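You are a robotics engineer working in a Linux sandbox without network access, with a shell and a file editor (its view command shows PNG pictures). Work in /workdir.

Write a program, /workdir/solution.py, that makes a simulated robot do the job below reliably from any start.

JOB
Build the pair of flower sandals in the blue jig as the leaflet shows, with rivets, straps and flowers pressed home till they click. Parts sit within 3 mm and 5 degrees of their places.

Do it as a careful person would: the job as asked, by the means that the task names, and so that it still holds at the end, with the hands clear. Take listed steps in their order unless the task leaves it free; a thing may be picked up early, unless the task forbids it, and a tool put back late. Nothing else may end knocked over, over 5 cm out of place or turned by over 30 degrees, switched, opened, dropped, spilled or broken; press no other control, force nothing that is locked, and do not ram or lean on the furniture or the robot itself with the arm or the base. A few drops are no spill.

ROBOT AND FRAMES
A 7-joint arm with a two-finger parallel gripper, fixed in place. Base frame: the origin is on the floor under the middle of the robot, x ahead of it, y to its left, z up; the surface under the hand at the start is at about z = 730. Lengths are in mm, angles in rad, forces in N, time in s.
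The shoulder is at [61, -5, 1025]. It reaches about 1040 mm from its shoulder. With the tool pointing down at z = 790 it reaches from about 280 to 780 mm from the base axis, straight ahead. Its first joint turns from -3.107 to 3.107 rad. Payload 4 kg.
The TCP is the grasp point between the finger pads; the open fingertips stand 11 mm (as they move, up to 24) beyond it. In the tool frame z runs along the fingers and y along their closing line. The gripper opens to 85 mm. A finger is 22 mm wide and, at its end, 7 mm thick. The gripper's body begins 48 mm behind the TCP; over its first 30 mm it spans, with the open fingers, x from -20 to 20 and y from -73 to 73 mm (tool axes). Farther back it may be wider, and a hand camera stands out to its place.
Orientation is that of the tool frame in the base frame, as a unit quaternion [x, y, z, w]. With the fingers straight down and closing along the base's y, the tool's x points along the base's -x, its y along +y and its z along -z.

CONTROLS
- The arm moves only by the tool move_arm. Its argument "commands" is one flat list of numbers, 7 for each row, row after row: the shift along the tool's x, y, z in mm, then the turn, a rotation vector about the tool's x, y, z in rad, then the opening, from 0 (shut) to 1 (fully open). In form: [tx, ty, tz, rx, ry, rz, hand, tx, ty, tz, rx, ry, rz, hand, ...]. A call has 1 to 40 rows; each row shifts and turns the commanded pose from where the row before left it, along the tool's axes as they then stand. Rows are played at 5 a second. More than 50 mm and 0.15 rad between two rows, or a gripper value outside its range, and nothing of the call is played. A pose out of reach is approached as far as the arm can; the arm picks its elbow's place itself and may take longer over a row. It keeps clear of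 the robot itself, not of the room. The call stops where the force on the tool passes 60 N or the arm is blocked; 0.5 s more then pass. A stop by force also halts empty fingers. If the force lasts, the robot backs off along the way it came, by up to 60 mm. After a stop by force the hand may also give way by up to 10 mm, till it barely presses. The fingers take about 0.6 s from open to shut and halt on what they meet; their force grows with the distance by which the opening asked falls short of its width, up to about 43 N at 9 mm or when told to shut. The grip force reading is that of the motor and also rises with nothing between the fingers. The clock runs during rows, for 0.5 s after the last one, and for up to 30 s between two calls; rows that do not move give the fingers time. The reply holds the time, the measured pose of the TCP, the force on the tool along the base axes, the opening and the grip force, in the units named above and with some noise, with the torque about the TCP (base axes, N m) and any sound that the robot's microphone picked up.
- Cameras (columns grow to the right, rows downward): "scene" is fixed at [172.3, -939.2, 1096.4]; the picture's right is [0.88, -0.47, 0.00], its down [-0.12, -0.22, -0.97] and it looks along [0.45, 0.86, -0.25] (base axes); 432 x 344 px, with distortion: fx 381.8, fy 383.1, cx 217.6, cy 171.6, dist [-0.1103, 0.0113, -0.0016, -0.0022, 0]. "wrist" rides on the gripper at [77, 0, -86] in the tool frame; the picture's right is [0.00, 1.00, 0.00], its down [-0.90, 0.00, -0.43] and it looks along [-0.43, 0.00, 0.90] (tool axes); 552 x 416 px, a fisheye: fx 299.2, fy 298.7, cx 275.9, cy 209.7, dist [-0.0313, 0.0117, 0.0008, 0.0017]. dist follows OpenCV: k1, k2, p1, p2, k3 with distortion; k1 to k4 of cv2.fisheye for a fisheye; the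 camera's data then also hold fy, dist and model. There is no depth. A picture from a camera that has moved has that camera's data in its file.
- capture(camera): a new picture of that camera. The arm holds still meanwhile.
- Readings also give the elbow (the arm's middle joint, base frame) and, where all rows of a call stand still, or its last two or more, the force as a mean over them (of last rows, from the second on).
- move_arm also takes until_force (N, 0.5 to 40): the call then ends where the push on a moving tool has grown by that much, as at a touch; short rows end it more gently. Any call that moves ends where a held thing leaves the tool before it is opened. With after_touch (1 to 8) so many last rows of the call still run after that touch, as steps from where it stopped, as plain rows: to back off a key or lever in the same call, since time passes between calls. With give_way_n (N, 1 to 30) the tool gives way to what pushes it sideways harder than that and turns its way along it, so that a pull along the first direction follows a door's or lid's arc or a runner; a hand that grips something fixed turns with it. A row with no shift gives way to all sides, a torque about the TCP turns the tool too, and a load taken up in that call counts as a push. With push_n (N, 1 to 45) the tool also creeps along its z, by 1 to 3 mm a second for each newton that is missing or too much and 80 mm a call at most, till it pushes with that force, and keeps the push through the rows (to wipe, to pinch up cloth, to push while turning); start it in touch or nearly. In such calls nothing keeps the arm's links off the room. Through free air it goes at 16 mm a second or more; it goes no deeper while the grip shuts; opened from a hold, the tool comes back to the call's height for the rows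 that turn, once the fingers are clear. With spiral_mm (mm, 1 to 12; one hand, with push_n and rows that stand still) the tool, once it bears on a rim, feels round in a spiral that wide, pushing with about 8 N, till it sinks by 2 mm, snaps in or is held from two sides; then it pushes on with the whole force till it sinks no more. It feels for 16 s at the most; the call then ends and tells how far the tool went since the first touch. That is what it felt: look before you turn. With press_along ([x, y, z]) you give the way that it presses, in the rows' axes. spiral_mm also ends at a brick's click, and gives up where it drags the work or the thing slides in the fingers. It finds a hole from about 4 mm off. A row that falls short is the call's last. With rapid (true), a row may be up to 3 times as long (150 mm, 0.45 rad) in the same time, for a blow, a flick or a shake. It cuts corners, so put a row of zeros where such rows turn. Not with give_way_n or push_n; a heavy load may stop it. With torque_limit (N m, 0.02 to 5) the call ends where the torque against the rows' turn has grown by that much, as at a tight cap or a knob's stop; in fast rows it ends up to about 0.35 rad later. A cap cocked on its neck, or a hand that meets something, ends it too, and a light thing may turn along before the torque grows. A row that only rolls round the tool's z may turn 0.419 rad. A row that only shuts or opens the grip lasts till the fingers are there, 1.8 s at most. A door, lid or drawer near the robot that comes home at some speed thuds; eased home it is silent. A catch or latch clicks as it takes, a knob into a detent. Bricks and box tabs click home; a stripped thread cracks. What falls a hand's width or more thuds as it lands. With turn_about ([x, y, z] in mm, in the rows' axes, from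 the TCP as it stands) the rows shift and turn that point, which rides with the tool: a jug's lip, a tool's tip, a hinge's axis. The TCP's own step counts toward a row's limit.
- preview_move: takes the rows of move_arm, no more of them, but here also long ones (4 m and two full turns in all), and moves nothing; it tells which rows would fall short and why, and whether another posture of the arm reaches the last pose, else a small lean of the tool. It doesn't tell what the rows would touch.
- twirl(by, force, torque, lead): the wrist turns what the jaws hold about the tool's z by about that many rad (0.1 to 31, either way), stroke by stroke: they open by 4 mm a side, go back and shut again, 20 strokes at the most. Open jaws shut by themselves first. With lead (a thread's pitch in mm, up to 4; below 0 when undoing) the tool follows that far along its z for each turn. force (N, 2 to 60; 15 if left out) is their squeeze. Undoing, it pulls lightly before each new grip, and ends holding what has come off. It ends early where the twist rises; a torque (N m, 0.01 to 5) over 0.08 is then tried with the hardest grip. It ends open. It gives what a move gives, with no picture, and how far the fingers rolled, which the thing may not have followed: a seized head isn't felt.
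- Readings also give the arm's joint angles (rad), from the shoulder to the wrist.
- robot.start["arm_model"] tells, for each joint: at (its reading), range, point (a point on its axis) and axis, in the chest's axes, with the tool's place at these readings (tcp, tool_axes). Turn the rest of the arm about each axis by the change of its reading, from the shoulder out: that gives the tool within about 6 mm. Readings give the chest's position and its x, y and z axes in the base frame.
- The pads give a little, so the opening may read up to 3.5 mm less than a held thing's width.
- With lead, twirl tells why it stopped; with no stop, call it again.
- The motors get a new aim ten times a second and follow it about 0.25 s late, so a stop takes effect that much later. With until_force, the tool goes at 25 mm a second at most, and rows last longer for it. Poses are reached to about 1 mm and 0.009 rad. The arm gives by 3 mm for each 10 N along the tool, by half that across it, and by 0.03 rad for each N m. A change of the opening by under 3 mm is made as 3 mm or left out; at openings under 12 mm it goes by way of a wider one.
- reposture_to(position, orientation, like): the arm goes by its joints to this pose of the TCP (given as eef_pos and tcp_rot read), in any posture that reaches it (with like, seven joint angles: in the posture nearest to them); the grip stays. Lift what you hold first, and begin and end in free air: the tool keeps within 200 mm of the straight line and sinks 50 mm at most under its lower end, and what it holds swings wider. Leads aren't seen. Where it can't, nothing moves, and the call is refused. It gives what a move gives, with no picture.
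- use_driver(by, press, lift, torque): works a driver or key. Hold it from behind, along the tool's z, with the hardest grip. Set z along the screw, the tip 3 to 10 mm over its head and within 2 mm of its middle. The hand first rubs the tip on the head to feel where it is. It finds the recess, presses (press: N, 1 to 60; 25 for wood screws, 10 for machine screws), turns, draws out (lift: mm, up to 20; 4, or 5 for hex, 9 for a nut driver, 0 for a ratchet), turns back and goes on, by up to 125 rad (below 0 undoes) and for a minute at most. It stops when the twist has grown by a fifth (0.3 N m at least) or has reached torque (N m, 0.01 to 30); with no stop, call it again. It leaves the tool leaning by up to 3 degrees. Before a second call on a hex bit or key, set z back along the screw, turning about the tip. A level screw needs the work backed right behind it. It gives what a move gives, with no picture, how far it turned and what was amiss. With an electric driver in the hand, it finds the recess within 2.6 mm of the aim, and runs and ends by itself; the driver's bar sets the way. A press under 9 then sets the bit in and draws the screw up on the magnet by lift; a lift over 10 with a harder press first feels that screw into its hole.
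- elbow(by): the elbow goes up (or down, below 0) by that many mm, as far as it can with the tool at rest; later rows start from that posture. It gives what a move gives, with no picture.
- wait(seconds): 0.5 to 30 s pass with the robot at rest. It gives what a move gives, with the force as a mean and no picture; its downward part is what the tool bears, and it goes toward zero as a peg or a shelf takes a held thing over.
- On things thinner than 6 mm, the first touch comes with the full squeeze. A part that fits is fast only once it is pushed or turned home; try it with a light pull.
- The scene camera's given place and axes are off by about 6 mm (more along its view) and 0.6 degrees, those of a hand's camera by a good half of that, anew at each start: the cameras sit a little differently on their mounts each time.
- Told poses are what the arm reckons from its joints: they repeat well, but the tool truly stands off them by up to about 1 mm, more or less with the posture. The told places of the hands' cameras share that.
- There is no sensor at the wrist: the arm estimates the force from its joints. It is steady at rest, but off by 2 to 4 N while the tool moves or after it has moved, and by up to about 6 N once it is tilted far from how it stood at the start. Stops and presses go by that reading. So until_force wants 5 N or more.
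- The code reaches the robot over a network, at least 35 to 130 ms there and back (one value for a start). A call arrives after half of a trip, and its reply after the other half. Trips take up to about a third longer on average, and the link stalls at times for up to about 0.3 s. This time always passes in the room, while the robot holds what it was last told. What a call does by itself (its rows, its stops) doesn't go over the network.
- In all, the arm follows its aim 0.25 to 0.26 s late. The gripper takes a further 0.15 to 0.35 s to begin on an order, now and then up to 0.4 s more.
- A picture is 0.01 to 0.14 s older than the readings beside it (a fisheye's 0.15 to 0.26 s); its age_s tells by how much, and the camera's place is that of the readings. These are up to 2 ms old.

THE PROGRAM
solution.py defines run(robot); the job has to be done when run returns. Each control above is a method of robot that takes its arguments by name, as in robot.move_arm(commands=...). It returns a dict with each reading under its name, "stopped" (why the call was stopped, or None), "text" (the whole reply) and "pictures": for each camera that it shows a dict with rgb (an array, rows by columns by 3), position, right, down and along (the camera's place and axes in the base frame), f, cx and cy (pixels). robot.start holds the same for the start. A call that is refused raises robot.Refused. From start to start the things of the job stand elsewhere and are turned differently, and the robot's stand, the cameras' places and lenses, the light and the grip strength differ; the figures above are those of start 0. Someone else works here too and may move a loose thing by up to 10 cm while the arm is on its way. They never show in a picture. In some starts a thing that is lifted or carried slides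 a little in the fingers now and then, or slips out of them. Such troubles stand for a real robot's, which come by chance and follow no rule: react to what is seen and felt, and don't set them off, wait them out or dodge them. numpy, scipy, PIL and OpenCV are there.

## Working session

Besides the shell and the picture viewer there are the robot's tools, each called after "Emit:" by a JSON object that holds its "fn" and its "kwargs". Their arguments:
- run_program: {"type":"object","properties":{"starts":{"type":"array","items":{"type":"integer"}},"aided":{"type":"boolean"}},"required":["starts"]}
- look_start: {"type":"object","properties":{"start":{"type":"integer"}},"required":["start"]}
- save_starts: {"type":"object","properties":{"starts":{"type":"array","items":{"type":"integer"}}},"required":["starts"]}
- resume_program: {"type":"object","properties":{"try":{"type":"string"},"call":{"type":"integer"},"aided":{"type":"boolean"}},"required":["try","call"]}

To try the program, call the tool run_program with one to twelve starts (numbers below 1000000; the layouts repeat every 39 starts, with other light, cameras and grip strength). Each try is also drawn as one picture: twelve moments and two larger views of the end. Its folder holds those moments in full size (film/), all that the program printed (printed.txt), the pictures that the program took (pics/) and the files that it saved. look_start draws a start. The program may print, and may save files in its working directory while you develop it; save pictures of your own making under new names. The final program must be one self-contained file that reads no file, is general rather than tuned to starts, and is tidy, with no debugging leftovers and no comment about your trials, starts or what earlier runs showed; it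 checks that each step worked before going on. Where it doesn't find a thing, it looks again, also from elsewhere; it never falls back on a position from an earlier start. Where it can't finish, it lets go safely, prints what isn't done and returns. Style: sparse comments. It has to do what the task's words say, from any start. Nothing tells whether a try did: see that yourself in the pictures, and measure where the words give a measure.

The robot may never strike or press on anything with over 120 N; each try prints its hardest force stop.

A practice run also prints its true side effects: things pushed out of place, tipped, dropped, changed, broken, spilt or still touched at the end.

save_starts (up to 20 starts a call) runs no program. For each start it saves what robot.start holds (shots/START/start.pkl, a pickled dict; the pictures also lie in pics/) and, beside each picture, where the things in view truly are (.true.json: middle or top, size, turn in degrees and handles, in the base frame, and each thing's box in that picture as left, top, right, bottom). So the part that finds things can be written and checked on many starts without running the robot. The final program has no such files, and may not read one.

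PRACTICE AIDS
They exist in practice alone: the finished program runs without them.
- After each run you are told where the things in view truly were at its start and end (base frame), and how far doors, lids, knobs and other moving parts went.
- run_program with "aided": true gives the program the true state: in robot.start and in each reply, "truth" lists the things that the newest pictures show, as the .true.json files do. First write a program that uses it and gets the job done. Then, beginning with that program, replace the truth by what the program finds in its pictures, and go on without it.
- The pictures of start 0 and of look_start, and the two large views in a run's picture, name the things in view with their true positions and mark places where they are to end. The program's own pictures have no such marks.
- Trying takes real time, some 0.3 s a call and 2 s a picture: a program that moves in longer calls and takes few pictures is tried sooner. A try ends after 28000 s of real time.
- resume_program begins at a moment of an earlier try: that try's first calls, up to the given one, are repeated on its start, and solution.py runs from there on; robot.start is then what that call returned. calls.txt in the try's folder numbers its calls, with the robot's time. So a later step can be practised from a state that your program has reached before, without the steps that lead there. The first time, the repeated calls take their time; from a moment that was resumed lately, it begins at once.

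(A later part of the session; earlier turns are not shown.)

```bash
cd /workdir && cat src/e_parts.py src/g_table.py src/c_view.py && cat t18.py t19.py t8.py dev.py
```

```text
# ---------------------------------------------------------------- the kit
# Part frames: x toward the toe, y to the left, z up, origin underneath. Side is +1 left, -1 right.

SOLE = np.array([
    (-62.9, 0.8), (-59.9, -11.1), (-50.4, -19.0), (-38.6, -22.6), (-26.3, -23.3), (-14.0, -21.2), (-1.8, -21.2),
    (9.8, -25.8), (21.4, -29.7), (33.8, -30.6), (46.0, -29.0), (57.9, -25.5), (67.2, -17.6), (69.8, -5.4),
    (66.0, 6.2), (57.3, 15.1), (47.3, 22.3), (36.3, 27.8), (24.2, 30.2), (11.9, 28.7), (-0.2, 26.1),
    (-12.4, 24.6), (-24.8, 24.5), (-37.1, 23.1), (-48.9, 19.6), (-59.0, 12.4)])
RIM = np.array([
    (-65.6, 35.1), (-52.5, 24.8), (-36.2, 21.0), (-19.7, 19.1), (-3.0, 17.2), (13.6, 14.9), (30.2, 14.1),
    (46.8, 16.1), (62.0, 23.2), (68.8, 38.0), (64.9, 54.1), (52.9, 65.8), (38.7, 74.7), (22.8, 79.2),
    (6.1, 78.0), (-10.5, 75.8), (-27.1, 74.1), (-43.6, 71.5), (-59.1, 65.2), (-68.1, 51.6)])
POCKET = (-3.2, 46.8)
POST = 36.8
LAYER = 8.0
# x, y, half the distance between the two slots, their length
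SLOTS = {'heel strap': (-32.9, 0.0, 17.2, 12.9), 'instep strap': (-3.0, 2.0, 17.2, 14.8),
         'toe strap': (30.9, -1.6, 22.9, 16.8)}
# The fixed things, from the middle of the jig's top.
JIG_TOP = 753.0
BOARD_Z, BENCH_Z = -14.0, -23.0
BOARD = (-256, 120, 442)
BLOCK = (-141.5, 370)
PEG = (-200.2, 55)
YELLOW, PINK = np.array([1, 0, -1]), np.array([1, -1, 0])


def sole_mesh(kind, side):
    solids, holes = [prism(mirrored(smooth(SOLE, 64), side), 0, LAYER)], []
    for x, top in ((-POST, 32), (POST, 28)):
        if kind == 'outsole':
            solids.append(lathe([(4, LAYER), (4, top - 1.5), (3, top)], (x, 0), 12))
        else:
            holes.append(circle(4.45, (x, 0), 12))
    if kind == 'footbed':
        holes += [rectangle(x, side * y + s * half, length, 4) for x, y, half, length in SLOTS.values() for s in (1, -1)]
    return Mesh(solids, 2.5, [ring(hole, LAYER) for hole in holes])


def midsole_face(side):
    """From close by, the yellow face inside its teal border is what stands out."""
    outline = mirrored(smooth(SOLE, 64), side)
    face = [(outline - 1.85 * normals(outline))[::-1], circle(4.75, (-POST, 0), 16), circle(4.75, (POST, 0), 16)]
    return Mesh([prism(outline, 0, LAYER)], 2.0, [ring(loop, LAYER) for loop in face], YELLOW, only_marks=True)


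def jig_mesh():
    solids = [prism(rectangle(0, 0, 173.7, 193.1), BOARD_Z, 0)]
    for side in (1, -1):
        inner = mirrored(smooth(RIM, 56), side)
        outer = inner + 2.7 * normals(inner)
        solids.append(([ring(outer, 0), ring(outer, 4.3), ring(inner, 4.3), ring(inner, 0)], False))
    return Mesh(solids, 3.0)


def band(path, low, high, order):
    n = 1.68 * normals(path, False)
    corners = [np.c_[path + s * n, edge] for s, edge in ((-1, low), (-1, high), (1, high), (1, low))]
    return np.stack(corners, 1)[..., order], True


def tabs(half, width, height):
    return [([ring(rectangle(0, s * half, width - 1.4, 2.4), 0), ring(rectangle(0, s * half, width, 3.36), 1.5),
              ring(rectangle(0, s * half, width, 3.36), height)], True) for s in (1, -1)]


def arch_mesh(profile, tab, widths, extra=(), tint=None):
    profile = np.array(profile)
    path = smooth(np.vstack([profile, profile[-2::-1] * (-1, 1)]), 23, False)
    width = np.interp(path[:, 1], (8, path[:, 1].max()), widths)
    return Mesh([band(path, -width / 2, width / 2, [2, 0, 1]), *tabs(profile[0, 0], tab, 8), *extra], tint=tint)


def heel_mesh():
    profile = np.array([(6, 17.25), (-1, 17.25), (-7.9, 17.0), (-14.9, 15.2), (-21.9, 10.0), (-25.7, 0)])
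    path = smooth(np.vstack([profile, profile[-2::-1] * (1, -1)]), 21, False)
    return Mesh([band(path, np.full(21, 26.0), np.full(21, 39.5), [0, 1, 2]), *tabs(17.25, 11.6, 26)])


def flower_mesh():
    star = circle(1, n=24) * np.tile([13.8, 11.7, 9.9, 11.7], 6)[:, None]
    hub, heart = prism(circle(4.5, n=12), 0, 3.5), lathe([(4.7, 9.3), (4.2, 10.8), (2, 12)], n=12)
    return Mesh([hub, prism(star, 3.5, 9.3), heart], 1.5, tint=YELLOW)


JIG = jig_mesh()
MESHES = {(kind, side): sole_mesh(kind, side) for kind in ('outsole', 'midsole', 'footbed') for side in (1, -1)}
MESHES.update({(kind, 0): mesh for kind, mesh in {
    'cushion': Mesh([prism(circle(14.5, n=28), 0, 4)], 2.5, [ring(circle(4.6, n=12), 4)], PINK),
    'rivet': Mesh([lathe([(4.2, 5), (4.2, 0), (7.7, 0), (7.7, 6.2), (5, 7.4), (2, 8)])], 1.5, tint=YELLOW),
    'heel strap': heel_mesh(),
    'instep strap': arch_mesh([(17.25, 8), (17.1, 15), (16, 26), (12.8, 36.9), (7.3, 43.3), (0, 44.6)], 14.1, (13.5, 16.3)),
    'toe strap': arch_mesh([(22.9, 8), (22.5, 14), (20.3, 21.9), (15.2, 28.1), (7.9, 31), (0, 31.7)], 15.8, (15, 19),
                           [lathe([(2, 33.4), (2, 37.5)], n=8)], PINK),
    'flower': flower_mesh()}.items()})
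CLOSE_UPS = {**MESHES, **{('midsole', side): midsole_face(side) for side in (1, -1)}}


@dataclasses.dataclass
class Kind:
    """What is known about a sort of part."""
    count: int
    patches: list           # where the pads may take it: x, half length, z low, z high
    entry: float            # the height over its seat at which it meets the work
    press: tuple            # the height and the opening of the fingertips that press it home
    short: float = 1.5      # the height over its seat at which it is let go
    rests: tuple = (0,)     # how it can lie: degrees tilted back about y
    turns: int = 1          # how many turns about z look alike; 0 if round
    squash: float = 0.0     # how much narrower it gets in the grip
    clicks: bool = True
    clasped: bool = False   # it has no top to press on, and is pushed home in the grip
    width: float = None


SOLE_PATCHES = [(-12, 6, 0, 8), (-28, 6, 0, 8), (27, 6, 0, 8)]
KINDS = {
    'outsole': Kind(1, SOLE_PATCHES, 4.3, (LAYER, 0), 3, squash=11, clicks=False),
    'midsole': Kind(1, SOLE_PATCHES, 24, (LAYER, 0), squash=6, clicks=False),
    'footbed': Kind(1, SOLE_PATCHES, 16, (LAYER, 0), clicks=False),
    'cushion': Kind(2, [(0, 1, 0, 4)], 8, (4, 14), 1.8, turns=0, clicks=False, width=29),
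    'rivet': Kind(4, [(0, 1, 0, 6.5)], 4, (8, 0), turns=0, width=15.9),
    'heel strap': Kind(2, [(0, 5.5, 6, 36)], 8, (21, 50), rests=(50,), clasped=True, width=38.6),
    'instep strap': Kind(2, [(0, 6.5, 0, 18)], 8, (46.3, 0), rests=(86, -86, 0), turns=2, width=37.6),
    'toe strap': Kind(2, [(0, 7, 0, 15)], 8, (37.5, 0), rests=(86, -86, 0), turns=2, width=49.1),
    'flower': Kind(2, [(0, 1, 3.5, 9.3)], 4.1, (12, 0), turns=6, width=24.8)}


def grounded(mesh, T):
    """The mesh turned as in T, with its middle over the origin and its lowest point at that level."""
    return shift(*-apply(T, mesh.centre)[:2], -apply(T, mesh.V)[:, 2].min()) @ T


class Part:
    def __init__(self, key, T, score=0.0, evidence=0.0):
        self.key, self.pose, self.score, self.evidence = key, T, score, evidence
        self.name, self.kind, self.mesh, self.close_up = key[0], KINDS[key[0]], MESHES[key], CLOSE_UPS[key]
        self.inspected = False

    @property
    def centre(self):
        return apply(self.pose, self.mesh.centre)

    def turned(self, w):
        """Its pose after the turn w about its middle."""
        return shift(*self.centre) @ pose(R=rotation(w)) @ shift(*-self.centre) @ self.pose

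    def to_rest(self):
        """The least turn that lays it in one of the ways that it can lie."""
        up = max((self.pose[:3, :3] @ turn(EY, rest)[:3, 2] for rest in self.kind.rests), key=lambda v: v[2])
        return unit(cross(up, EZ) + 1e-9 * EX) * np.arccos(np.clip(up[2], -1, 1))

    def misfit(self, seat):
        """How far it is from the seat: sideways and upward in mm, tilted and turned in degrees."""
        T, turns = inv(seat) @ self.pose, self.kind.turns
        turned = ((heading(T[:3, 0]) * turns + 180) % 360 - 180) / max(turns, 1)
        return np.hypot(T[0, 3], T[1, 3]), T[2, 3], tilt(T), abs(turned)

    def is_over(self, seat):
        aside, high, tilted, turned = self.misfit(seat)
        return aside < 3.2 and -4 < high < self.kind.entry + 2 and tilted < 9 and turned < 4.5
# ---------------------------------------------------------------- the bench

class Table:
    """The fixed things, the jig and the parts, and the heights that they make up."""
    LOW, HIGH = np.array([-480, -720]), np.array([320, 720])

    def __init__(self, jig):
        self.origin, self.jig = jig[:3, 3].copy(), jig
        self.loose, self.fitted, self.mistakes = [], [], []
        self.board, self.bench = self.origin[2] + BOARD_Z, self.origin[2] + BENCH_Z
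        x, y = np.meshgrid(*(np.arange(a, b) for a, b in zip(self.LOW, self.HIGH)), indexing='ij')
        z = np.where((x >= BOARD[0]) & (x <= BOARD[1] + 12) & (abs(y) <= BOARD[2]), BOARD_Z, BENCH_Z)
        self.ground = (z + self.origin[2]).astype(np.float32)
        z[(x >= BOARD[1] - 1) & (z == BOARD_Z)] += 16
        z[(abs(x - BLOCK[0]) < 5) & (abs(abs(y) - BLOCK[1]) < 9)] += 26
        z[np.hypot(x - PEG[0], abs(y) - PEG[1]) < 10.5] += 8
        z[np.hypot(x - PEG[0], abs(y) - PEG[1]) < 4] += 5
        z += np.clip((x - 148) * 3.5, 0, np.where(abs(y) < 380, 330, 70))
        z[y > 595], z[y < -590] = 500, 0
        self.fixed = (z + self.origin[2]).astype(np.float32)

    def cell(self, P):
        ij = np.clip(P[..., :2] - (self.origin[:2] + self.LOW - 0.5), 0, self.HIGH - self.LOW - 1).astype(np.int32)
        return ij[..., 0], ij[..., 1]

    def paint(self, heights, mesh, T):
        P = apply(T, mesh.surface)
        P = P[np.argsort(P[:, 2])]
        heights[self.cell(P)] = np.maximum(heights[self.cell(P)], P[:, 2])

    def heights(self, base, without=None):
        heights = base.copy()
        self.paint(heights, JIG, self.jig)
        for part in self.loose + self.fitted:
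            if part is not without:
                self.paint(heights, part.mesh, part.pose)
        return heights

    def even_under(self, P):
        levels = self.ground[self.cell(P[:, None] + 2 * np.vstack([np.eye(3)[:2], -np.eye(3)[:2]]))]
        return np.ptp(levels) < 1

    def lies_flat(self, part, within=0.12):
        return self.even_under(apply(part.pose, part.mesh.V)) and np.linalg.norm(part.to_rest()) < within

    def screens(self, place, without=None):
        """The parts that may hide something at the place."""
        return [(p.mesh, p.pose) for p in self.loose + self.fitted
                if p is not without and np.linalg.norm(p.centre - place) < p.mesh.radius + 70]

    def move_jig(self, jig):
        for part in self.fitted:
            part.pose = jig @ inv(self.jig) @ part.pose
        self.jig = jig

    def missing(self, key):
        return sum(p.key == key for p in self.loose + self.fitted) < KINDS[key[0]].count

    def mistaken(self, part):
        return sum(p.key == part.key and np.linalg.norm(p.centre - part.centre) < 6 for p in self.mistakes) > 1


@functools.cache
def hand_points():
    """Points on the hand as (place, share of the half width, share of the gap, share of the fingertip), fingers first."""
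    def grid(xs, ys, zs):
        return list(itertools.product(xs, ys, zs))

    fingers, body = [], []
    for s in (1, -1):
        for out in (0, 1 / 3, 2 / 3, 1):
            fingers += [(x, s * 7.5 * out, z, s, s * out, 1) for x, _, z in
                        grid((-11, -5.5, 0, 5.5, 11), [0], [0]) + grid((-11, 11), [0], (-5, -11, -18, -25, -32, -39))]
        fingers += [(x, s * y, z, s, s, 1) for x, _, z in grid((-8, -3, 3, 8), [0], (-7, -14, -22, -32)) for y in [min(14, 9.5 - z / 4)]]
        fingers += [(x, s * y, z, s, s, 1) for x, y, z in grid((-14, -7, 0, 7, 14), (0, 7, 14, 21), [-42])]
        body += [(x, s * y, z, s, s, 1) for x, y, z in grid((-14, 0, 14), (0, 13, 27), [-54])]
        body += [(x, s * y, z, s / 2, s / 2, 0) for x, y, z in grid((-18, 0, 18), (0, 16, 32, 48), (-48, -62, -76))]
    fixed = [(*xy, z) for z in np.arange(-74, -330, -17) for xy in circle(43, n=16)]
    fixed += grid((55, 70, 85, 100), (-16, 0, 16), (-78, -98, -118)) + grid((55, 70, 86), np.linspace(-45, 45, 7), (-142, -160, -178, -196))
    return np.array(fingers + body + [(*p, 0, 0, 0) for p in fixed], np.float32), len(fingers)


class Room:
    """Tests poses of the hand and of parts against the heights."""

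    def __init__(self, table, without=None):
        self.table, self.heights = table, table.heights(table.fixed, without)
        self.near = cv2.dilate(self.heights, np.ones((3, 3), np.uint8))
        self.wide = cv2.dilate(self.heights, cv2.getStructuringElement(cv2.MORPH_ELLIPSE, (19, 19)))

    def hand(self, T, width, gap, roomy=False):
        """How high the hand clears things at each pose T, while it closes by gap a side to width."""
        table, n = hand_points()
        width = np.broadcast_to(width, len(T)).astype(np.float32)
        P = np.repeat(table[None, :, :3], len(T), 0)
        P[..., 1] += width[:, None] / 2 * table[:, 3] + gap * table[:, 4]
        P[..., 2] += fingertip(width)[:, None] * table[:, 5]
        P = P @ T[:, :3, :3].swapaxes(1, 2).astype(np.float32) + T[:, None, :3, 3].astype(np.float32)
        fingers = P[:, :n, 2] - (self.wide if roomy else self.near)[self.table.cell(P[:, :n])]
        return np.minimum(fingers.min(1), (P[:, n:, 2] - self.wide[self.table.cell(P[:, n:])]).min(1) - 4)

    def part(self, mesh, T):
        """How high a part clears things at each pose T."""
        P = mesh.surface[::len(mesh.surface) // 400 + 1] @ T[..., :3, :3].swapaxes(-1, -2) + T[..., None, :3, 3]
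        return np.min(P[..., 2] - self.wide[self.table.cell(P)], -1)

    def spots(self, radius, near, shoulder, count):
        """Bare places on the board, within easy reach."""
        table = self.table
        bare = cv2.distanceTransform((np.abs(self.heights - table.board) < 0.5).astype(np.uint8), cv2.DIST_L2, 5)[::5, ::5]
        xy = np.stack(np.meshgrid(*(np.arange(a, b, 5) for a, b in zip(table.LOW, table.HIGH)), indexing='ij'), -1) + table.origin[:2]
        reach = np.linalg.norm(xy - shoulder[:2], axis=2)
        merit = (np.minimum(bare - radius, 55) - 0.03 * np.linalg.norm(xy - near[:2], axis=2)
                 - 0.25 * np.maximum(np.abs(reach - 520) - 40, 0))
        merit[bare < 0.5 * radius + 12] = -np.inf
        found = []
        while len(found) < count and np.isfinite(merit.max()):
            found.append(xy[np.unravel_index(merit.argmax(), merit.shape)])
            merit[np.linalg.norm(xy - found[-1], axis=2) < 90] = -np.inf
        return found


# ---------------------------------------------------------------- pictures

class View:
    """A picture of the hand camera, with the tool's pose at that moment."""

    def __init__(self, picture, lens, opening):
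        self.lens = lens
        self.focal = np.array([picture['f'], picture['fy']])
        self.centre = np.array([picture['cx'], picture['cy']])
        self.dist = np.asarray(picture['dist'], float)
        self.tool = lens.told(picture) @ inv(lens.mount)
        self.opening = opening
        self.rgb = cv2.GaussianBlur(np.asarray(picture['rgb'], np.float32), (0, 0), 0.6)
        self.size = np.array(self.rgb.shape[1::-1])
        self.free = self._free_of_hand()

    @property
    def camera(self):
        return self.tool @ self.lens.mount @ self.lens.error

    def _pixels(self, C):
        r = np.hypot(C[..., 0], C[..., 1]) + 1e-9
        t = np.arctan2(r, C[..., 2])
        k, t2 = self.dist, t * t
        scale = t * (1 + t2 * (k[0] + t2 * (k[1] + t2 * (k[2] + t2 * k[3])))) / r
        return C[..., :2] * scale[..., None] * self.focal + self.centre

    def project(self, P):
        return self._pixels(apply(inv(self.camera), P))

    def _free_of_hand(self):
        """For each pixel: 0 shows nothing, 1 only what is between the fingers, 2 anything."""
        free = np.zeros(self.size[::-1], np.uint8)
        cv2.circle(free, tuple(int(c) for c in self.centre), int(1.02 * self.focal[0]), 2, -1)
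        to_camera = inv(self.lens.mount @ self.lens.error)
        for box, level in hand_outline(self.opening):
            corners = self._pixels(apply(to_camera, box))
            cv2.fillConvexPoly(free, cv2.convexHull(np.round(corners).astype(np.int32)), level)
        return cv2.erode(free, np.ones((5, 5), np.uint8), borderValue=0)

    def shows(self, uv, level=2):
        u, v = np.moveaxis(np.clip(np.round(uv), 0, self.size - 1).astype(int), -1, 0)
        return self.free[v, u] >= level

    def level(self, P):
        Q = apply(inv(self.tool), P)
        between = (np.abs(Q[:, 1]) < self.opening / 2 + 0.5) & (Q[:, 0] > -13) & (Q[:, 2] < fingertip(self.opening) + 12)
        return np.where(between, 1, 2)

    @property
    def eye(self):
        return self.camera[:3, 3]

    def sample(self, uv):
        flat = uv.reshape(-1, 2).astype(np.float32)
        n = len(flat)
        flat = np.vstack([flat, np.zeros((-n % 512 + 512, 2), np.float32)]).reshape(-1, 512, 2)
        out = cv2.remap(self.rgb, flat, None, cv2.INTER_LINEAR, borderMode=cv2.BORDER_REPLICATE)
        return out.reshape(-1, 3)[:n].reshape(*uv.shape[:-1], 3)


class Lens:
    """Where the hand camera sits on the tool: as told, and the error found by calibration."""

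    def __init__(self, start):
        tool = pose(start['eef_pos'], Rotation.from_quat(start['tcp_rot']).as_matrix())
        self.mount = inv(tool) @ self.told(start['pictures']['wrist'])
        self.error = np.eye(4)

    @staticmethod
    def told(picture):
        axes = np.array([picture['right'], picture['down'], picture['along']], float).T
        return pose(picture['position'], Rotation.from_matrix(axes).as_matrix())


def box_points(x, y, z, n=4):
    return np.array(list(itertools.product(*(np.linspace(*r, n) for r in (x, y, z)))))


def fingertip(opening):
    """How far the fingertips stand beyond the TCP."""
    return np.interp(opening, [0, 8.4, 21.3, 42.1, 64, 85.3], [24, 24, 23.4, 21.2, 17.2, 11])


def hand_outline(opening):
    h, tip = opening / 2, fingertip(opening)
    boxes = []
    for s in (1, -1):
        boxes += [(box_points((-11, 11), (s * h, s * (h + 7.5)), (tip - 38, tip - 1)), 1),
                  (box_points((-8, 8), (s * (h + 6), s * (h + 14)), (tip - 45, tip - 7)), 1),
                  (box_points((-13, 13), (s * h, s * (h + 21)), (tip - 70, tip - 42)), 1),
                  (np.vstack([box_points((-13, 13), (s * (h + 12), s * (h + 31)), (tip - 60, tip - 48)),
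                              box_points((-13, 13), (s * 14, s * (h / 2 + 50)), (-78, -68))]), 1)]
    return boxes + [(box_points((-20, 20), (-38, 38), (-78, -60), 7), 0)]


from dev import *
import dev
run='030_start26'; E=events(run); p=np.array([304,197,742.]); key=('instep strap',0)
t,built=table_of(run); t.loose=[q for q in t.loose if q.key!=key]
J=dev.judge; C=[]
def judge2(key,T,views,*a,**k):
    r=J(key,T,views,*a,**k); f=Fit(MESHES[key],T,views,a[0],(3,2,1.5,1.2)); C.append((r,f.score,f.share,colour_of(MESHES[key],f.pose,views),views)); return r
dev.judge=judge2
ims=[]
for ns,box in ((range(7,15),999),(range(151,159),999),(range(7,15),40),(range(151,159),40),(range(159,167),40)):
    V=[ev_view(run,n,None,E) for n in ns]
    for th in (False,True):
        C.clear(); t0=time.time(); F=detect(t,V,p[:2]-box,p[:2]+box,[key],th)
        near=sorted([c for c in C if np.linalg.norm(c[0].centre-p)<25],key=lambda c:-c[1])
        print(ns,box,th,'%.0fs'%(time.time()-t0),'found',[(f.centre.round(),round(f.score,2)) for f in F][:3],'near',len(near),[(c[0].centre.round(),'t%.0f %.2f/%.2f'%(tilt(c[0].pose),c[1],c[2]),c[3]) for c in near[:1]])
        if near and th: c=near[0]; v=c[4][0]; ims.append(crop(v,p,50,300,[(outline(v,MESHES[key],c[0].pose),(255,0,0))]))
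grid(ims,5,'/tmp/m.png')
from dev import *
run='030_start26'; E=events(run); p=np.array([304,197,742.]); key=('instep strap',0)
t,built=table_of(run); t.loose=[q for q in t.loose if q.key!=key]
V=[ev_view(run,n,None,E) for n in range(7,15)]
T=detect(t,V,p[:2]-40,p[:2]+40,[key],True)[0]; print(T.score,tilt(T.pose),apply(T.pose,T.mesh.V).min(0)-t.origin)
for ns in (range(7,15),range(151,159),range(159,167)):
    V=[ev_view(run,n,None,E) for n in ns]; B=best_views(V,p)
    print([(v.n,round(Fit(T.mesh,T.pose,[v],[2,2,2,.05,.05,.05],(2,1.5,1.2)).score,2)) for v in B])
    low,high=t.origin[:2]+(-275,-580),t.origin[:2]+(140,580); R=Relief(V,low-70,high+70); inside=np.all((R.xy>=low)&(R.xy<=high),axis=2)
    under=cv2.dilate(t.heights(t.ground),np.ones((3,3),np.uint8))[t.cell(R.xy)]
    for th in (0,1):
        M=sorted([(s,apply(U,T.mesh.centre),U) for tp in templates(key,th) for fl,al in ((t.board,np.abs(under-t.board)<1),(t.board-5,ndimage.minimum_filter(under,9)<t.board-1)) for s,U in R.matches(tp,fl,al&inside,.3,20)],key=lambda m:-m[0])
        print('  ',th,len(M),[(round(s,2),(c-t.origin)[:2].round()) for s,c,_ in M[:3]],'true',[(k,round(s,2),round(apart(U,T.pose)[1])) for k,(s,c,U) in enumerate(M) if np.linalg.norm(c-p)<10][:4])
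from dev import *
import collections
for s in map(int,sys.argv[1:]):
    L,V,truth,J=load_cal(s); t=time.time(); c=J[:3,3]; tb=Table(J)
    take_stock(tb,V[5:],c[:2]-2000,c[:2]+2000); out=[]
    for k in MESHES:
        if tb.missing(k): out.append(f'thorough {k}'); take_stock(tb,V[5:],c[:2]-2000,c[:2]+2000,k)
    F=tb.loose
    for p in F:
        tr=[t for t in truth if np.linalg.norm(p.centre[:2]-t['centre'][:2])<8]
        if p.score<.62: out.append(f'weak {p.key} {p.score:.2f} {(p.centre-c).round()} {tilt(p.pose):.0f}')
        if tr and (tr[0]['name']!=tname(p.key) or abs(tilt(p.pose)-tr[0]['tilt'])>5): out.append(f'WRONG {p.key} {tilt(p.pose):.0f} {tr[0]["name"]} {tr[0]["tilt"]}')
    out+=[f'MISSING {k}' for k in MESHES if tb.missing(k)]
    print(s,'%.1fs'%(time.time()-t),out,flush=True); pickle.dump([(p.key,p.pose,p.score,p.evidence) for p in F],open(f'/tmp/f{s}.pkl','wb'))
import glob,pickle,sys,os,json,time
def srcs(upto='z'):
    return [f for f in sorted(glob.glob('/workdir/src/*.py')) if os.path.basename(f)[0]<=upto]
for f in srcs(os.environ.get('UPTO','z')): exec(compile(open(f).read(),f,'exec'))
def start_of(s): return pickle.load(open(f'/workdir/shots/{s}/start.pkl','rb'))
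def pkl_view(f,lens,opening=85.3):
    d=pickle.load(open(f,'rb')); return View(d['pictures']['wrist'],lens,d.get('opening',opening))
def grid(ims,nc,out):
    ims=list(ims)
    while len(ims)%nc: ims.append(ims[0]*0)
    cv2.imwrite(out,np.vstack([np.hstack(ims[i:i+nc]) for i in range(0,len(ims),nc)]))
def crop(v,ctr,half,n=380,pts=(),text=''):
    c=v.project(np.array(ctr,float)); D=np.linalg.norm(ctr-v.camera[:3,3]); h=half/D*v.focal[0]; k=n/2/h
    M=np.array([[-k,0,n/2+k*c[0]],[0,-k,n/2+k*c[1]]])
    im=cv2.warpAffine(np.clip(v.rgb,0,255).astype(np.uint8)[...,::-1],M,(n,n),flags=cv2.INTER_CUBIC)
    for uv,col in pts:
        for q in np.asarray(uv).reshape(-1,2)@M[:,:2].T+M[:,2]:
            if np.abs(q).max()<3000: cv2.circle(im,(int(q[0]*16),int(q[1]*16)),16,col,-1,cv2.LINE_AA,4)
    cv2.putText(im,text,(4,16),0,.5,(0,255,255),1)
    return im
def outline(v,mesh,T):
    i,_,_=mesh.edges_from(apply(inv(T),v.camera[:3,3])); uv=v.project(apply(T,mesh.P[i])); return uv[v.shows(uv)]
np.set_printoptions(precision=2,suppress=True,linewidth=170)

RUNS={s:f'/workdir/runs/{"010" if s<5 else "011"}_start{s}' for s in [0,2,3,4]+list(range(5,17))}
def load_run(s):
    L=Lens(pickle.load(open(RUNS[s]+'/start.pkl','rb'))); D=[pickle.load(open(f'{RUNS[s]}/v{n}.pkl','rb')) for n in range(1,14)]
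    truth={}
    for d in D:
        for t in d['truth']: truth[t['name'],tuple(t['centre'])]=t
    return L,[View(d['pictures']['wrist'],L,d['opening']) for d in D],list(truth.values())
def load_cal(s):
    L,V,truth=load_run(s); L.error,J=pickle.load(open('/workdir/cal.pkl','rb'))[s]
    for v in V: v.free=v._free_of_hand()
    return L,V,truth,J
def tname(k): return {'rivet':'sole rivet','cushion':'heel cushion','flower':'flower button'}.get(k[0]) or {1:'left ',-1:'right ',0:''}[k[1]]+k[0]

class _L: pass
def events(run):
    out=[]; f=open(sorted(glob.glob(f'/workdir/runs/{run}*/events.pkl'),key=len)[0],'rb')
    try:
        while 1: out.append(pickle.load(f))
    except EOFError: return out
def ev_view(run,n,lens=None,E=None):
    e=[e for e in (E or events(run)) if e[0]=='view' and e[1]==n][0]; v=View.__new__(View)
    _,v.n,v.tool,v.opening,v.focal,v.centre,v.dist,m,err=e
    if lens is None:
        lens=_L(); lens.mount=m; st=[x for x in (E or events(run)) if x[0]=='state']; lens.error=st[-1][8] if st and not np.any(err[:3,3]) else err
    v.lens=lens; v.rgb=cv2.imread(sorted(glob.glob(f'/workdir/runs/{run}*/v{n:03d}.jpg'),key=len)[0])[...,::-1].astype(np.float32).copy(); v.size=np.array(v.rgb.shape[1::-1]); v.free=v._free_of_hand(); return v

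def table_of(run,k=-1):
    S=[e for e in events(run) if e[0]=='state'][k]; _,_,origin,jig,loose,fitted,built,mount,error=S
    t=Table(shift(*origin)); t.jig=jig; t.loose=[Part(k,T,0.8) for k,T in loose]; t.fitted=[Part(k,T) for k,T in fitted]
    return t,{k:t.fitted[i] for k,i in built.items()}
def hs(T): return '%s yaw %.0f pitch %.0f' % (T[:3, 3], heading(T[:3, 0]), np.degrees(np.arcsin(T[2, 0])))
```

```bash
cd /workdir && cat src/j_pilot.py && cat dbg.py mkres.py st.py sv.py ed.py
```

```text
# ---------------------------------------------------------------- moving over the bench

class Trouble(Exception):
    """A try went amiss; the part is to be looked for around the place, first of all where it was last known."""

    def __init__(self, what, place, part=None):
        super().__init__(what)
        self.place, self.part = np.array(place), part


class Pilot(Arm):
    """The arm among the things on the table. The pose of a held part is in the tool's frame."""

    def __init__(self, robot):
        super().__init__(robot)
        self.table = None
        self.held, self.held_width, self.free_width = None, 0.0, 0.0

    @property
    def tip(self):
        return apply(self.tool, (0, 0, fingertip(self.opening)))

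    def clearance(self, room, poses):
        clear = np.minimum(*(room.hand(poses, width, 0, roomy=True) for width in (self.opening, self.asked)))
        return np.minimum(clear, room.part(self.held.mesh, poses @ self.held.pose)) if self.held else clear

    def raised(self, poses, margin):
        poses = np.array(poses)
        poses[:, 2, 3] += np.maximum(0, margin - self.clearance(Room(self.table), poses))
        return poses

    def check_hold(self):
        if self.held and (self.slipped or self.squeeze < 4 or self.opening < self.held_width - 2.5):
            self.grip(max(min(self.asked, self.opening) - 3.2, 0))
            self.held_width, self.slipped = self.opening, False
            if self.squeeze < 6 or self.opening < 1.5:
                part, self.held = Part(self.held.key, self.tool @ self.held.pose), None
                raise Trouble('the part left the fingers', part.centre)

    def _way(self, T, q):
        """Poses that lead to T, turning as the joints do on their way to q, and lifted over what lies between."""
        share = np.linspace(0, 1, int(np.abs(q - self.joints).max() / 0.015) + 4)
        poses = [self.kin.forward(self.joints + (q - self.joints) * s)[0] for s in share]
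        first, last = gap(poses[0], self.aim), gap(poses[-1], T)
        poses = np.array([nudge(P, first + (last - first) * s) for P, s in zip(poses, share)])
        poses[:, 2, 3] = self.aim[2, 3] + (T[2, 3] - self.aim[2, 3]) * share
        margin = 14 if self.held or apart(self.aim, T)[0] < 100 else 35
        least = poses[:, 2, 3] + margin - self.clearance(Room(self.table), poses)
        z = np.maximum(poses[:, 2, 3], ndimage.maximum_filter1d(least, 9))
        poses[:, 2, 3] = np.minimum(np.maximum.accumulate(z), np.maximum.accumulate(z[::-1])[::-1])
        way = [poses[0]] * (2 if poses[0, 2, 3] > self.aim[2, 3] + 3 else 0) or [self.aim]
        for P, after in zip(poses[1:], poses[2:]):
            mm, degrees = apart(way[-1], after)
            if mm > 46 or degrees > 8:
                way.append(P)
        return way + [poses[-1]] * (2 if poses[-1, 2, 3] > T[2, 3] + 3 else 0) + [T]

    def travel(self, T, toward=None):
        """Goes to T in a posture from which the pose toward is reached too."""
        toward = T if toward is None else toward
        easy = self.kin.postures(toward[None])[0][0]
        easy = first_of(self.kin.follow(T, easy), easy)
        for attempt in range(4):
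            mm, degrees = apart(self.aim, T)
            if attempt < 2:
                near = self.kin.follow(T, self.joints) if mm < 120 and degrees < 30 else None
                self.run(self._way(T, first_of(near, easy)))
            else:
                high = shift(z=110) @ T
                self.rise(max(0, high[2, 3] - self.aim[2, 3]))
                self.check_hold()
                self.reposture(high if attempt == 2 else shift(z=60) @ T, easy)
                self.run(self._way(T, first_of(self.kin.follow(T, self.joints), easy)))
            self.check_hold()
            mm, degrees = apart(self.tool, T)
            if mm < 3 and degrees < 2:
                if attempt > 1 or (self.kin.follow(toward, self.joints) is not None and abs(self.joints[2]) < 1.2):
                    return
            else:
                self.aim = self.tool
        raise Trouble('the arm did not get there', apply(T, (0, 0, 24)))

    def aimed(self, target, distance, yaw, pitch):
        """The tool's pose from which the camera sees the target from that far."""
        R = hand_pose((0, 0, 0), yaw, pitch)[:3, :3]
        return pose(target - R @ (distance * unit((-0.21, 0, 1)) + self.lens.mount[:3, 3]), R)

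    def view(self, target, distance, yaw=0, pitch=12):
        """A look at the target; yaw counts from the side that is away from the robot."""
        yaw += heading(np.asarray(target) - self.kin.shoulder)
        changes = np.array(list(itertools.product((0, 25, -25, 50, -50), range(-32, 49, 8))))
        poses = np.array([self.aimed(target, distance, yaw + a, pitch + b) for a, b in changes])
        lifted = self.raised(poses, 30)
        cost = self.kin.postures(lifted)[1] + np.abs(changes) @ (1 / 40, 1 / 12) + (lifted - poses)[:, 2, 3] / 20
        self.travel(lifted[cost.argmin()])
        return self.look()

    def lower(self, T, step=5.0, force=6):
        """Moves to T or to a touch; returns how far above T it ended."""
        self.run([T], step, until_force=force)
        self.check_hold()
        return self.tool[2, 3] - T[2, 3]

    def push(self, limit, idle, floor):
        """Pushes down from a touch, undoing the arm's sideways drift, till a snap is heard, the force is at the limit
        or the TCP is at the floor; then eases off."""
        inward, snaps = unit((self.kin.shoulder - self.tip)[:2]), self.snaps
        for _ in range(14):
            force = self.force - idle
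            if force[2] > limit - 2.5 or self.snaps > snaps or self.tool[2, 3] < floor:
                break
            depth = min(0.7 * (limit - force[2]), 5.5)
            if not self._play([shift(*0.3 * force[:2] + 0.18 * depth * inward, -depth) @ self.aim] * 2):
                break
        self.run([pose(self.tool[:3, 3], self.aim[:3, :3])], 15)

    def take(self, part, move):
        """Closes the fingers on the part, which is no longer loose from then on."""
        squash = part.kind.squash
        self.grip(max(move.width - squash - (3.5 if squash else 4.7), 0))
        least = 1.5 if move.rough else move.width - 2 * squash - 6
        while self.squeeze < 12 and self.opening > least and self.asked > 0:
            self.grip(max(self.asked - 3.2, 0))
        if self.squeeze < 5 or not least < self.opening < (self.OPEN if move.rough else move.width + 4.5):
            raise Trouble('the fingers did not close on the part', part.centre)
        self.table.loose.remove(part)
        self.held, self.held_width, self.slipped = Part(part.key, inv(self.tool) @ part.pose), self.opening, False
        self.free_width = move.width if squash else self.opening

    def release(self, gap=TIGHT_GAP + 1):
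        """Lets go and lifts the fingers clear; returns the part where it was."""
        part, self.held = Part(self.held.key, self.tool @ self.held.pose), None
        self.grip(min(self.free_width + 2 * gap, self.OPEN))
        self.rise(max(apply(part.pose, part.mesh.V)[:, 2].max() + 16 - self.tip[2], 25), 15)
        return part


def first_of(value, otherwise):
    return otherwise if value is None else value


import pickle as _pk, time as _time, os as _os
np.set_printoptions(precision=1, suppress=True, linewidth=200)
_LOG = []; _T0 = _time.time(); _S = {'arm': None, 'pic': 0, 'calls': 0}
def note(*a):
    arm = _S['arm']; t = arm.reading.get('time', 0) if arm else 0
    with open('log.txt', 'a') as f: print('%4.0f c%d' % (t, _S['calls']), *a, file=f)
def ps(T): return '%s y%.1f t%.1f' % (T[:3, 3], heading(T[:3, 0]), tilt(T))
def hs(T): return '%s yaw %.0f pitch %.0f' % (T[:3, 3], heading(T[:3, 0]), np.degrees(np.arcsin(T[2, 0])))
def ds(A, B):
    d = gap(A, B); return '%s %s' % (d[:3], np.degrees(d[3:]))
class _Robot:
    def __init__(s, r): s._r = r
    def __getattr__(s, n):
        v = getattr(s._r, n)
        if n in ('start', 'Refused') or not callable(v): return v
        def call(**k):
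            out = v(**k); _S['calls'] += 1
            if 'force' in out and out['force'][2] > _S.get('most', [0, 0, 99])[2]: _S['most'] = np.array(out['force'])
            if n == 'capture': _S['truth'] = out.get('truth')
            with open('moves.txt', 'a') as f:
                if 'eef_pos' in out:
                    T = pose(out['eef_pos'], Rotation.from_quat(out['tcp_rot']).as_matrix())
                    print(_S['calls'], '%.1f' % out['time'], n, len(k.get('commands', ())) // 7, {a: b for a, b in k.items() if a != 'commands'} or '', hs(T), 'F', np.array(out['force']), 'w', out['gripper_width'], out['gripper_force'], 'q', np.array2string(np.array(out['joint angles']), precision=2), out['stopped'] or '', file=f)
            extra = [l for l in out['text'].split('\n') if l.split(':')[0] not in ('time', 'eef_pos', 'tcp_rot', 'force', 'moment', 'gripper_width', 'gripper_force', 'joint angles', 'elbow', 'chest position', 'chest axes', 'mean force', 'taken', 'truth') and not l.startswith('joints allow') and 'as much as was asked' not in l and l.strip()]
            if extra or n not in ('move_arm', 'capture'): note('      !', n, [e[:170] for e in extra])
            return out
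        return call
def _wrap(cls, name, after=None, before=None):
    f = getattr(cls, name) if cls else globals()[name]
    def g(*a, **k):
        b = before(*a, **k) if before else None
        r = f(*a, **k)
        if after: after(r, b, *a, **k)
        return r
    if cls: setattr(cls, name, g)
    else: globals()[name] = g
def _looked(v, b, arm):
    _S['pic'] += 1; v.n = _S['pic']
    cv2.imwrite('v%03d.jpg' % v.n, np.clip(v.rgb[..., ::-1], 0, 255).astype(np.uint8), [1, 96])
    _pk.dump(('truth', v.n, _S.get('truth')), open('events.pkl', 'ab'))
    _pk.dump(('view', v.n, v.tool, v.opening, v.focal, v.centre, v.dist, arm.lens.mount, arm.lens.error), open('events.pkl', 'ab'))
def _truth(key, T):
    """true minus believed, for the nearest thing of that name"""
    name = {'rivet': 'sole rivet', 'cushion': 'heel cushion', 'flower': 'flower button'}.get(key[0]) or {1: 'left ', -1: 'right ', 0: ''}[key[1]] + key[0]
    c = apply(T, MESHES[key].centre); near = [t for t in _S.get('truth') or [] if t['name'] == name and np.linalg.norm(t['centre'] - c) < 40]
    if not near: return ''
    t = min(near, key=lambda t: np.linalg.norm(t['centre'] - c)); n = KINDS[key[0]].turns
    return 'TRUE %s yaw %.0f tilt %d/%.0f' % (t['centre'] - c, (((t['yaw'] + 90 - heading(T[:3, 0])) * n + 180) % 360 - 180) / max(n, 1), t['tilt'], tilt(T))
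def ev(tag, key, T, views, score): _pk.dump(('fit', tag, key, T, [v.n for v in views], score), open('events.pkl', 'ab'))
def state(job): _pk.dump(('state', _S['calls'], job.table.origin, job.table.jig, [(p.key, p.pose) for p in job.table.loose], [(p.key, p.pose) for p in job.table.fitted], {k: job.table.fitted.index(p) for k, p in job.built.items() if p in job.table.fitted}, job.arm.lens.mount, job.arm.lens.error), open('events.pkl', 'ab'))
_wrap(Arm, 'look', _looked)
_wrap(Job, 'find_work', lambda r, b, j: note('jig', ps(j.table.jig), 'lens', j.arm.lens.error[:3, 3]))
_wrap(Job, 'feel_jig', lambda r, b, j: note('felt', r))
_wrap(Job, 'refind_jig', lambda r, b, j: note('REFIND jig', ps(j.table.jig)))
def _stock(r, b, table, views, low, high, wanted=None):
    note('stock v%d' % views[0].n, wanted, 'gone', [(p.key, p.centre.round()) for p in b if p not in table.loose], 'new', ['%s %s t%.0f %.2f' % (p.key, p.centre.round(), tilt(p.pose), p.score) for p in table.loose if p not in b], 'missing', [k for k in MESHES if table.missing(k)])
    for p in table.loose:
        if p not in b: ev('stock', p.key, p.pose, best_views(views, p.centre), p.score)
_wrap(None, 'take_stock', _stock, lambda table, *a, **k: list(table.loose))
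def _refit(r, b, table, part, views):
    note('  refit v%d' % views[-1].n, part.key, ('%.2f %s moved %s' % (r.score, ps(r.pose), ds(part.pose, r.pose))) if r else 'NOT SEEN', _truth(part.key, (r or part).pose)); ev('refit', part.key, (r or part).pose, views, r.score if r else 0)
_wrap(None, 'refit', _refit)
_wrap(Job, 'do', None, lambda j, s: (note('== STEP', s, 'q', j.arm.joints, 'wall %.0f' % (_time.time() - _T0)), state(j)))
_wrap(Job, 'pick', lambda r, b, *a: r or note('  REPLAN'), lambda j, p, m, pl: note(' pick', p.key, 'final' if m.final else 'rough' if m.rough else 'stage', hs(p.pose @ m.grasp), 'w%.0f g%.0f' % (m.width, m.gap), '->', hs(m.target @ m.grasp)))
_wrap(Job, 'drag', None, lambda j, p, t, w: note(' DRAG', p.key, hs(t), w))
_wrap(Job, 'put_back', None, lambda j: note(' PUT BACK'))
_wrap(Pilot, 'take', lambda r, b, a, p, m: note('  grip %.1f of %.1f f%.0f' % (a.opening, m.width, a.reading['gripper_force']), 'off', ds(inv(m.grasp), a.held.pose)))
_wrap(Pilot, 'lower', lambda r, b, a, T, step=5, force=6: note('  lower f%d left %.1f %s F%s xy%s w%.1f' % (force, r, 'STOP' if a.reading['stopped'] else '', a.force, (a.tool - T)[:2, 3], a.opening)))
_wrap(Arm, 'settle', lambda r, b, a, T, *k: note('  settle', ds(T, a.tool)))
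_wrap(None, 'likeliest', lambda r, b, stops, sunk: stops and note('  PECK', np.array(stops[-1]), 'sunk %.1f' % sunk, '->', r))
_Fit = Fit; _FITS = []
class Fit(_Fit):
    def __init__(s, mesh, T, views, *a, **k):
        super().__init__(mesh, T, views, *a, **k); s.mesh, s.start = mesh, T; _FITS.append(s); del _FITS[:-12]
def _held(r, b, j, v):
    p = j.arm.held; note('  held v%d' % v.n, r, ' '.join('%.2f' % f.score for f in _FITS), ds(b, p.pose), _truth(p.key, v.tool @ p.pose)); ev('held', p.key, v.tool @ p.pose, [v], max(f.score for f in _FITS)); ev('prior', p.key, b, [], v.n)
_wrap(Job, 'measure_held', _held, lambda j, v: (_FITS.clear(), j.arm.held.pose)[1])
def _work(r, b, j, v, s):
    note('  work v%d' % v.n, *['%.2f/%.2f %s' % (f.score, f.share, ds(f.start, f.pose)) for f in _FITS]); ev('jig', None, _FITS[0].pose, [v], _FITS[0].score)
    if len(_FITS) > 1: ev('below', j.built[s.below, s.side].key, _FITS[1].pose, [v], _FITS[1].score)
    _S['v'] = v
_wrap(Job, 'measure_work', _work, lambda *a: _FITS.clear())
def _insp(r, b, j, s, p):
    f = max(_FITS[-2:] if p.key[1] else _FITS[-1:], key=lambda f: f.score)
    note('  seated', r, '%.2f/%.2f' % (f.score, f.share), np.array(p.misfit(j.seat(s))), _truth(p.key, p.pose)); ev('seated', p.key, f.pose, [_S['v']], f.score)
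_wrap(Job, 'inspect', _insp)
_wrap(Job, 'press', lambda r, b, j, p, seat, f: note('  press', f, 'met', r, 'snaps', j.arm.snaps))
_wrap(Pilot, 'push', lambda r, b, a, f, idle, floor: note('  pushed', _S['most'], 'height %.1f' % (a.tool[2, 3] - floor - 7), 'then', a.force - idle, 'snaps', a.snaps, 'w', a.opening, a.squeeze), lambda *a: _S.update(most=np.zeros(3)))
_N = {'trouble': []}
def _tr(s, what, place, part=None): note(' TROUBLE', what, np.array(place).round()); _N['trouble'].append(what.replace('the ', ''))
_wrap(Trouble, '__init__', None, _tr)
_run = run
def run(robot):
    r = _Robot(robot); init = Job.__init__
    def mine(j, robot): init(j, robot); _S['arm'] = j.arm; _S['job'] = j
    Job.__init__ = mine
    try: (globals().get('custom') or _run)(r)
    except Exception:
        import traceback; note(traceback.format_exc()); print(traceback.format_exc()[-400:])
    j = _S['job']
    try: state(j); j.arm.asked = 85; j.arm.view(j.table.jig[:3, 3] + (0, 0, 20), 200, 0, 25)
    except Exception: pass
    print('fitted', len(j.table.fitted), 't %.0f wall %.0f' % (j.arm.reading['time'], _time.time() - _T0), _N['trouble'])
_li = Lens.__init__
def _lens(s, start):
    if 'wrist' in (start.get('pictures') or {}): return _li(s, start)
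    s.mount, s.error = np.eye(4), np.eye(4)
Lens.__init__ = _lens
_tries = [0]
def _limit(j, step, shunned):
    _tries[0] += 1
    if _tries[0] > _N.get('most', 99) + 1.5 * len(j.table.fitted) or len(shunned) > _N.get('each', 99): raise GiveUp('dev limit')
_wrap(Job, 'try_step', None, _limit)
# python3 mkres.py run call  -> res.py: restore(job) gives the state logged at or before that call
import sys,pickle,base64,glob
f=open(f'/workdir/runs/{sys.argv[1]}/events.pkl','rb'); E=[]
try:
    while 1: E.append(pickle.load(f))
except EOFError: pass
S=[e for e in E if e[0]=='state' and e[1]<=int(sys.argv[2])][-1]
import numpy as np
def plain(x):
    if isinstance(x,np.ndarray): return x.tolist()
    if isinstance(x,(list,tuple)): return type(x)(plain(y) for y in x)
    if isinstance(x,dict): return {k:plain(v) for k,v in x.items()}
    return x
print('state at call',S[1],'fitted',len(S[5]))
open('/workdir/res.py','w').write(f'_ST = {plain(S)!r}\n'+'''
def restore(robot):
    job = Job(robot); _, _, origin, jig, loose, fitted, built, mount, error = _ST
    job.arm.lens.mount, job.arm.lens.error = np.array(mount), np.array(error)
    job.set_table(shift(*origin)); job.table.jig = np.array(jig)
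    job.table.loose = [Part(k, np.array(T), 0.8) for k, T in loose]; job.table.fitted = [Part(k, np.array(T)) for k, T in fitted]
    job.built = {k: job.table.fitted[i] for k, i in built.items()}
    return job
def go_on(robot, count=99):
    job = restore(robot); steps = leaflet()[len(job.table.fitted):][:count]
    try:
        while steps:
            job.do(steps[0]); steps.pop(0)
    except (GiveUp, Trouble) as why: print('Stopped', why)
    job.stand_clear()
''')
import sys,glob,re,collections,numpy as np
D=collections.defaultdict(lambda:collections.defaultdict(list))
for f in sorted(glob.glob('runs/%s_start*/log.txt'%sys.argv[1])):
    step=None; L=open(f).read().split('\n'); npress=0
    for i,l in enumerate(L):
        m=re.search(r'STEP \w+ (.*) q',l)
        if m: step=m.group(1)
        m=re.search(r'pushed \[\s*(\S+)\s+(\S+)\s+(\S+)\s*\] height (\S+)',l)
        if m: D[step]['F'].append(float(m.group(3)))
        m=re.search(r' press (\d+) met (\w+) snaps (-?\d+)',l)
        if m: D[step]['press'].append(m.group(1)+m.group(2)[0]+m.group(3))
        m=re.search(r'seated (\w+) (\S+)/\S+ \[(.*?)\]',l)
        if m: D[step]['score'].append(float(m.group(2))); D[step]['mis'].append([float(x) for x in m.group(3).split()])
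        m=re.search(r'held v\d+ (\w+) ([\d. ]+) \[',l)
        if m: D[step]['held'].append(max(map(float,m.group(2).split())))
        m=re.search(r'refit v\d+ \(.*?\) ([\d.]+) ',l)
        if m: D[step]['refit'].append(float(m.group(1)))
        if 'pop' in l: D[step]['pop'].append(f[5:-8]+':'+l.split()[1])
for s,d in D.items():
    if not s: continue
    M=np.array(d['mis'])
    print(s,'| F max',max(d['F'],default=0),dict(collections.Counter(d['press'])),'| seated score',np.sort(d['score'])[:3],'mis max',M.max(0),'| held',np.sort(d['held'])[:3],'refit',np.sort(d['refit'])[:3],'pops',d['pop'])
# python3 sv.py size ncols run:n[,n..][:half] ...   overlays of the logged fits
from dev import *
ims=[]; size=int(sys.argv[1])
COL={'held':(255,0,0),'jig':(0,255,0),'below':(0,0,255),'seated':(255,0,255),'refit':(255,0,0),'stock':(255,0,0)}
for a in sys.argv[3:]:
    run,ns,*half=a.split(':'); run=run.replace('_','_start')+'/'; run=run[:-1]; E=pickle_events=None
    d=glob.glob(f'/workdir/runs/{run}')[0]; E=[]; f=open(d+'/events.pkl','rb')
    try:
        while 1: E.append(pickle.load(f))
    except EOFError: pass
    for n in map(int,ns.split(',')):
        v=ev_view(run,n,None,E); F=[e for e in E if e[0]=='fit' and n in e[4]]; F=[e for e in F if e[1] not in ('jig','below')]+[e for e in F if e[1] in ('jig','below')]
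        pts=[(outline(v,MESHES[e[2]] if e[2] else JIG,e[3])[::1+(e[1] in ('jig','below'))],COL[e[1]]) for e in F if not os.environ.get('BARE')]
        if F: m=MESHES[F[0][2]] if F[0][2] else JIG; ctr=apply(F[0][3],m.centre); h=m.radius*1.15+10
        else: ctr=apply(v.camera,(0,0,200)); h=130
        ims.append(crop(v,ctr,float(half[0]) if half else h,size,pts,f'{run[4:]} v{n} '+(f'{F[0][1]} {F[0][5]:.2f}' if F else '')))
grid(ims,int(sys.argv[2]),'/tmp/m.png')
def sub(p,*pairs):
    p='/workdir/'+p; s=open(p).read()
    for a,b in zip(pairs[::2],pairs[1::2]):
        assert s.count(a)==1,(p,a,s.count(a)); s=s.replace(a,b)
    open(p,'w').write(s)
def between(p,a,b,new):
    p='/workdir/'+p; s=open(p).read(); i=s.index(a); j=s.index(b,i) if b else len(s); open(p,'w').write(s[:i]+new+s[j:])
```

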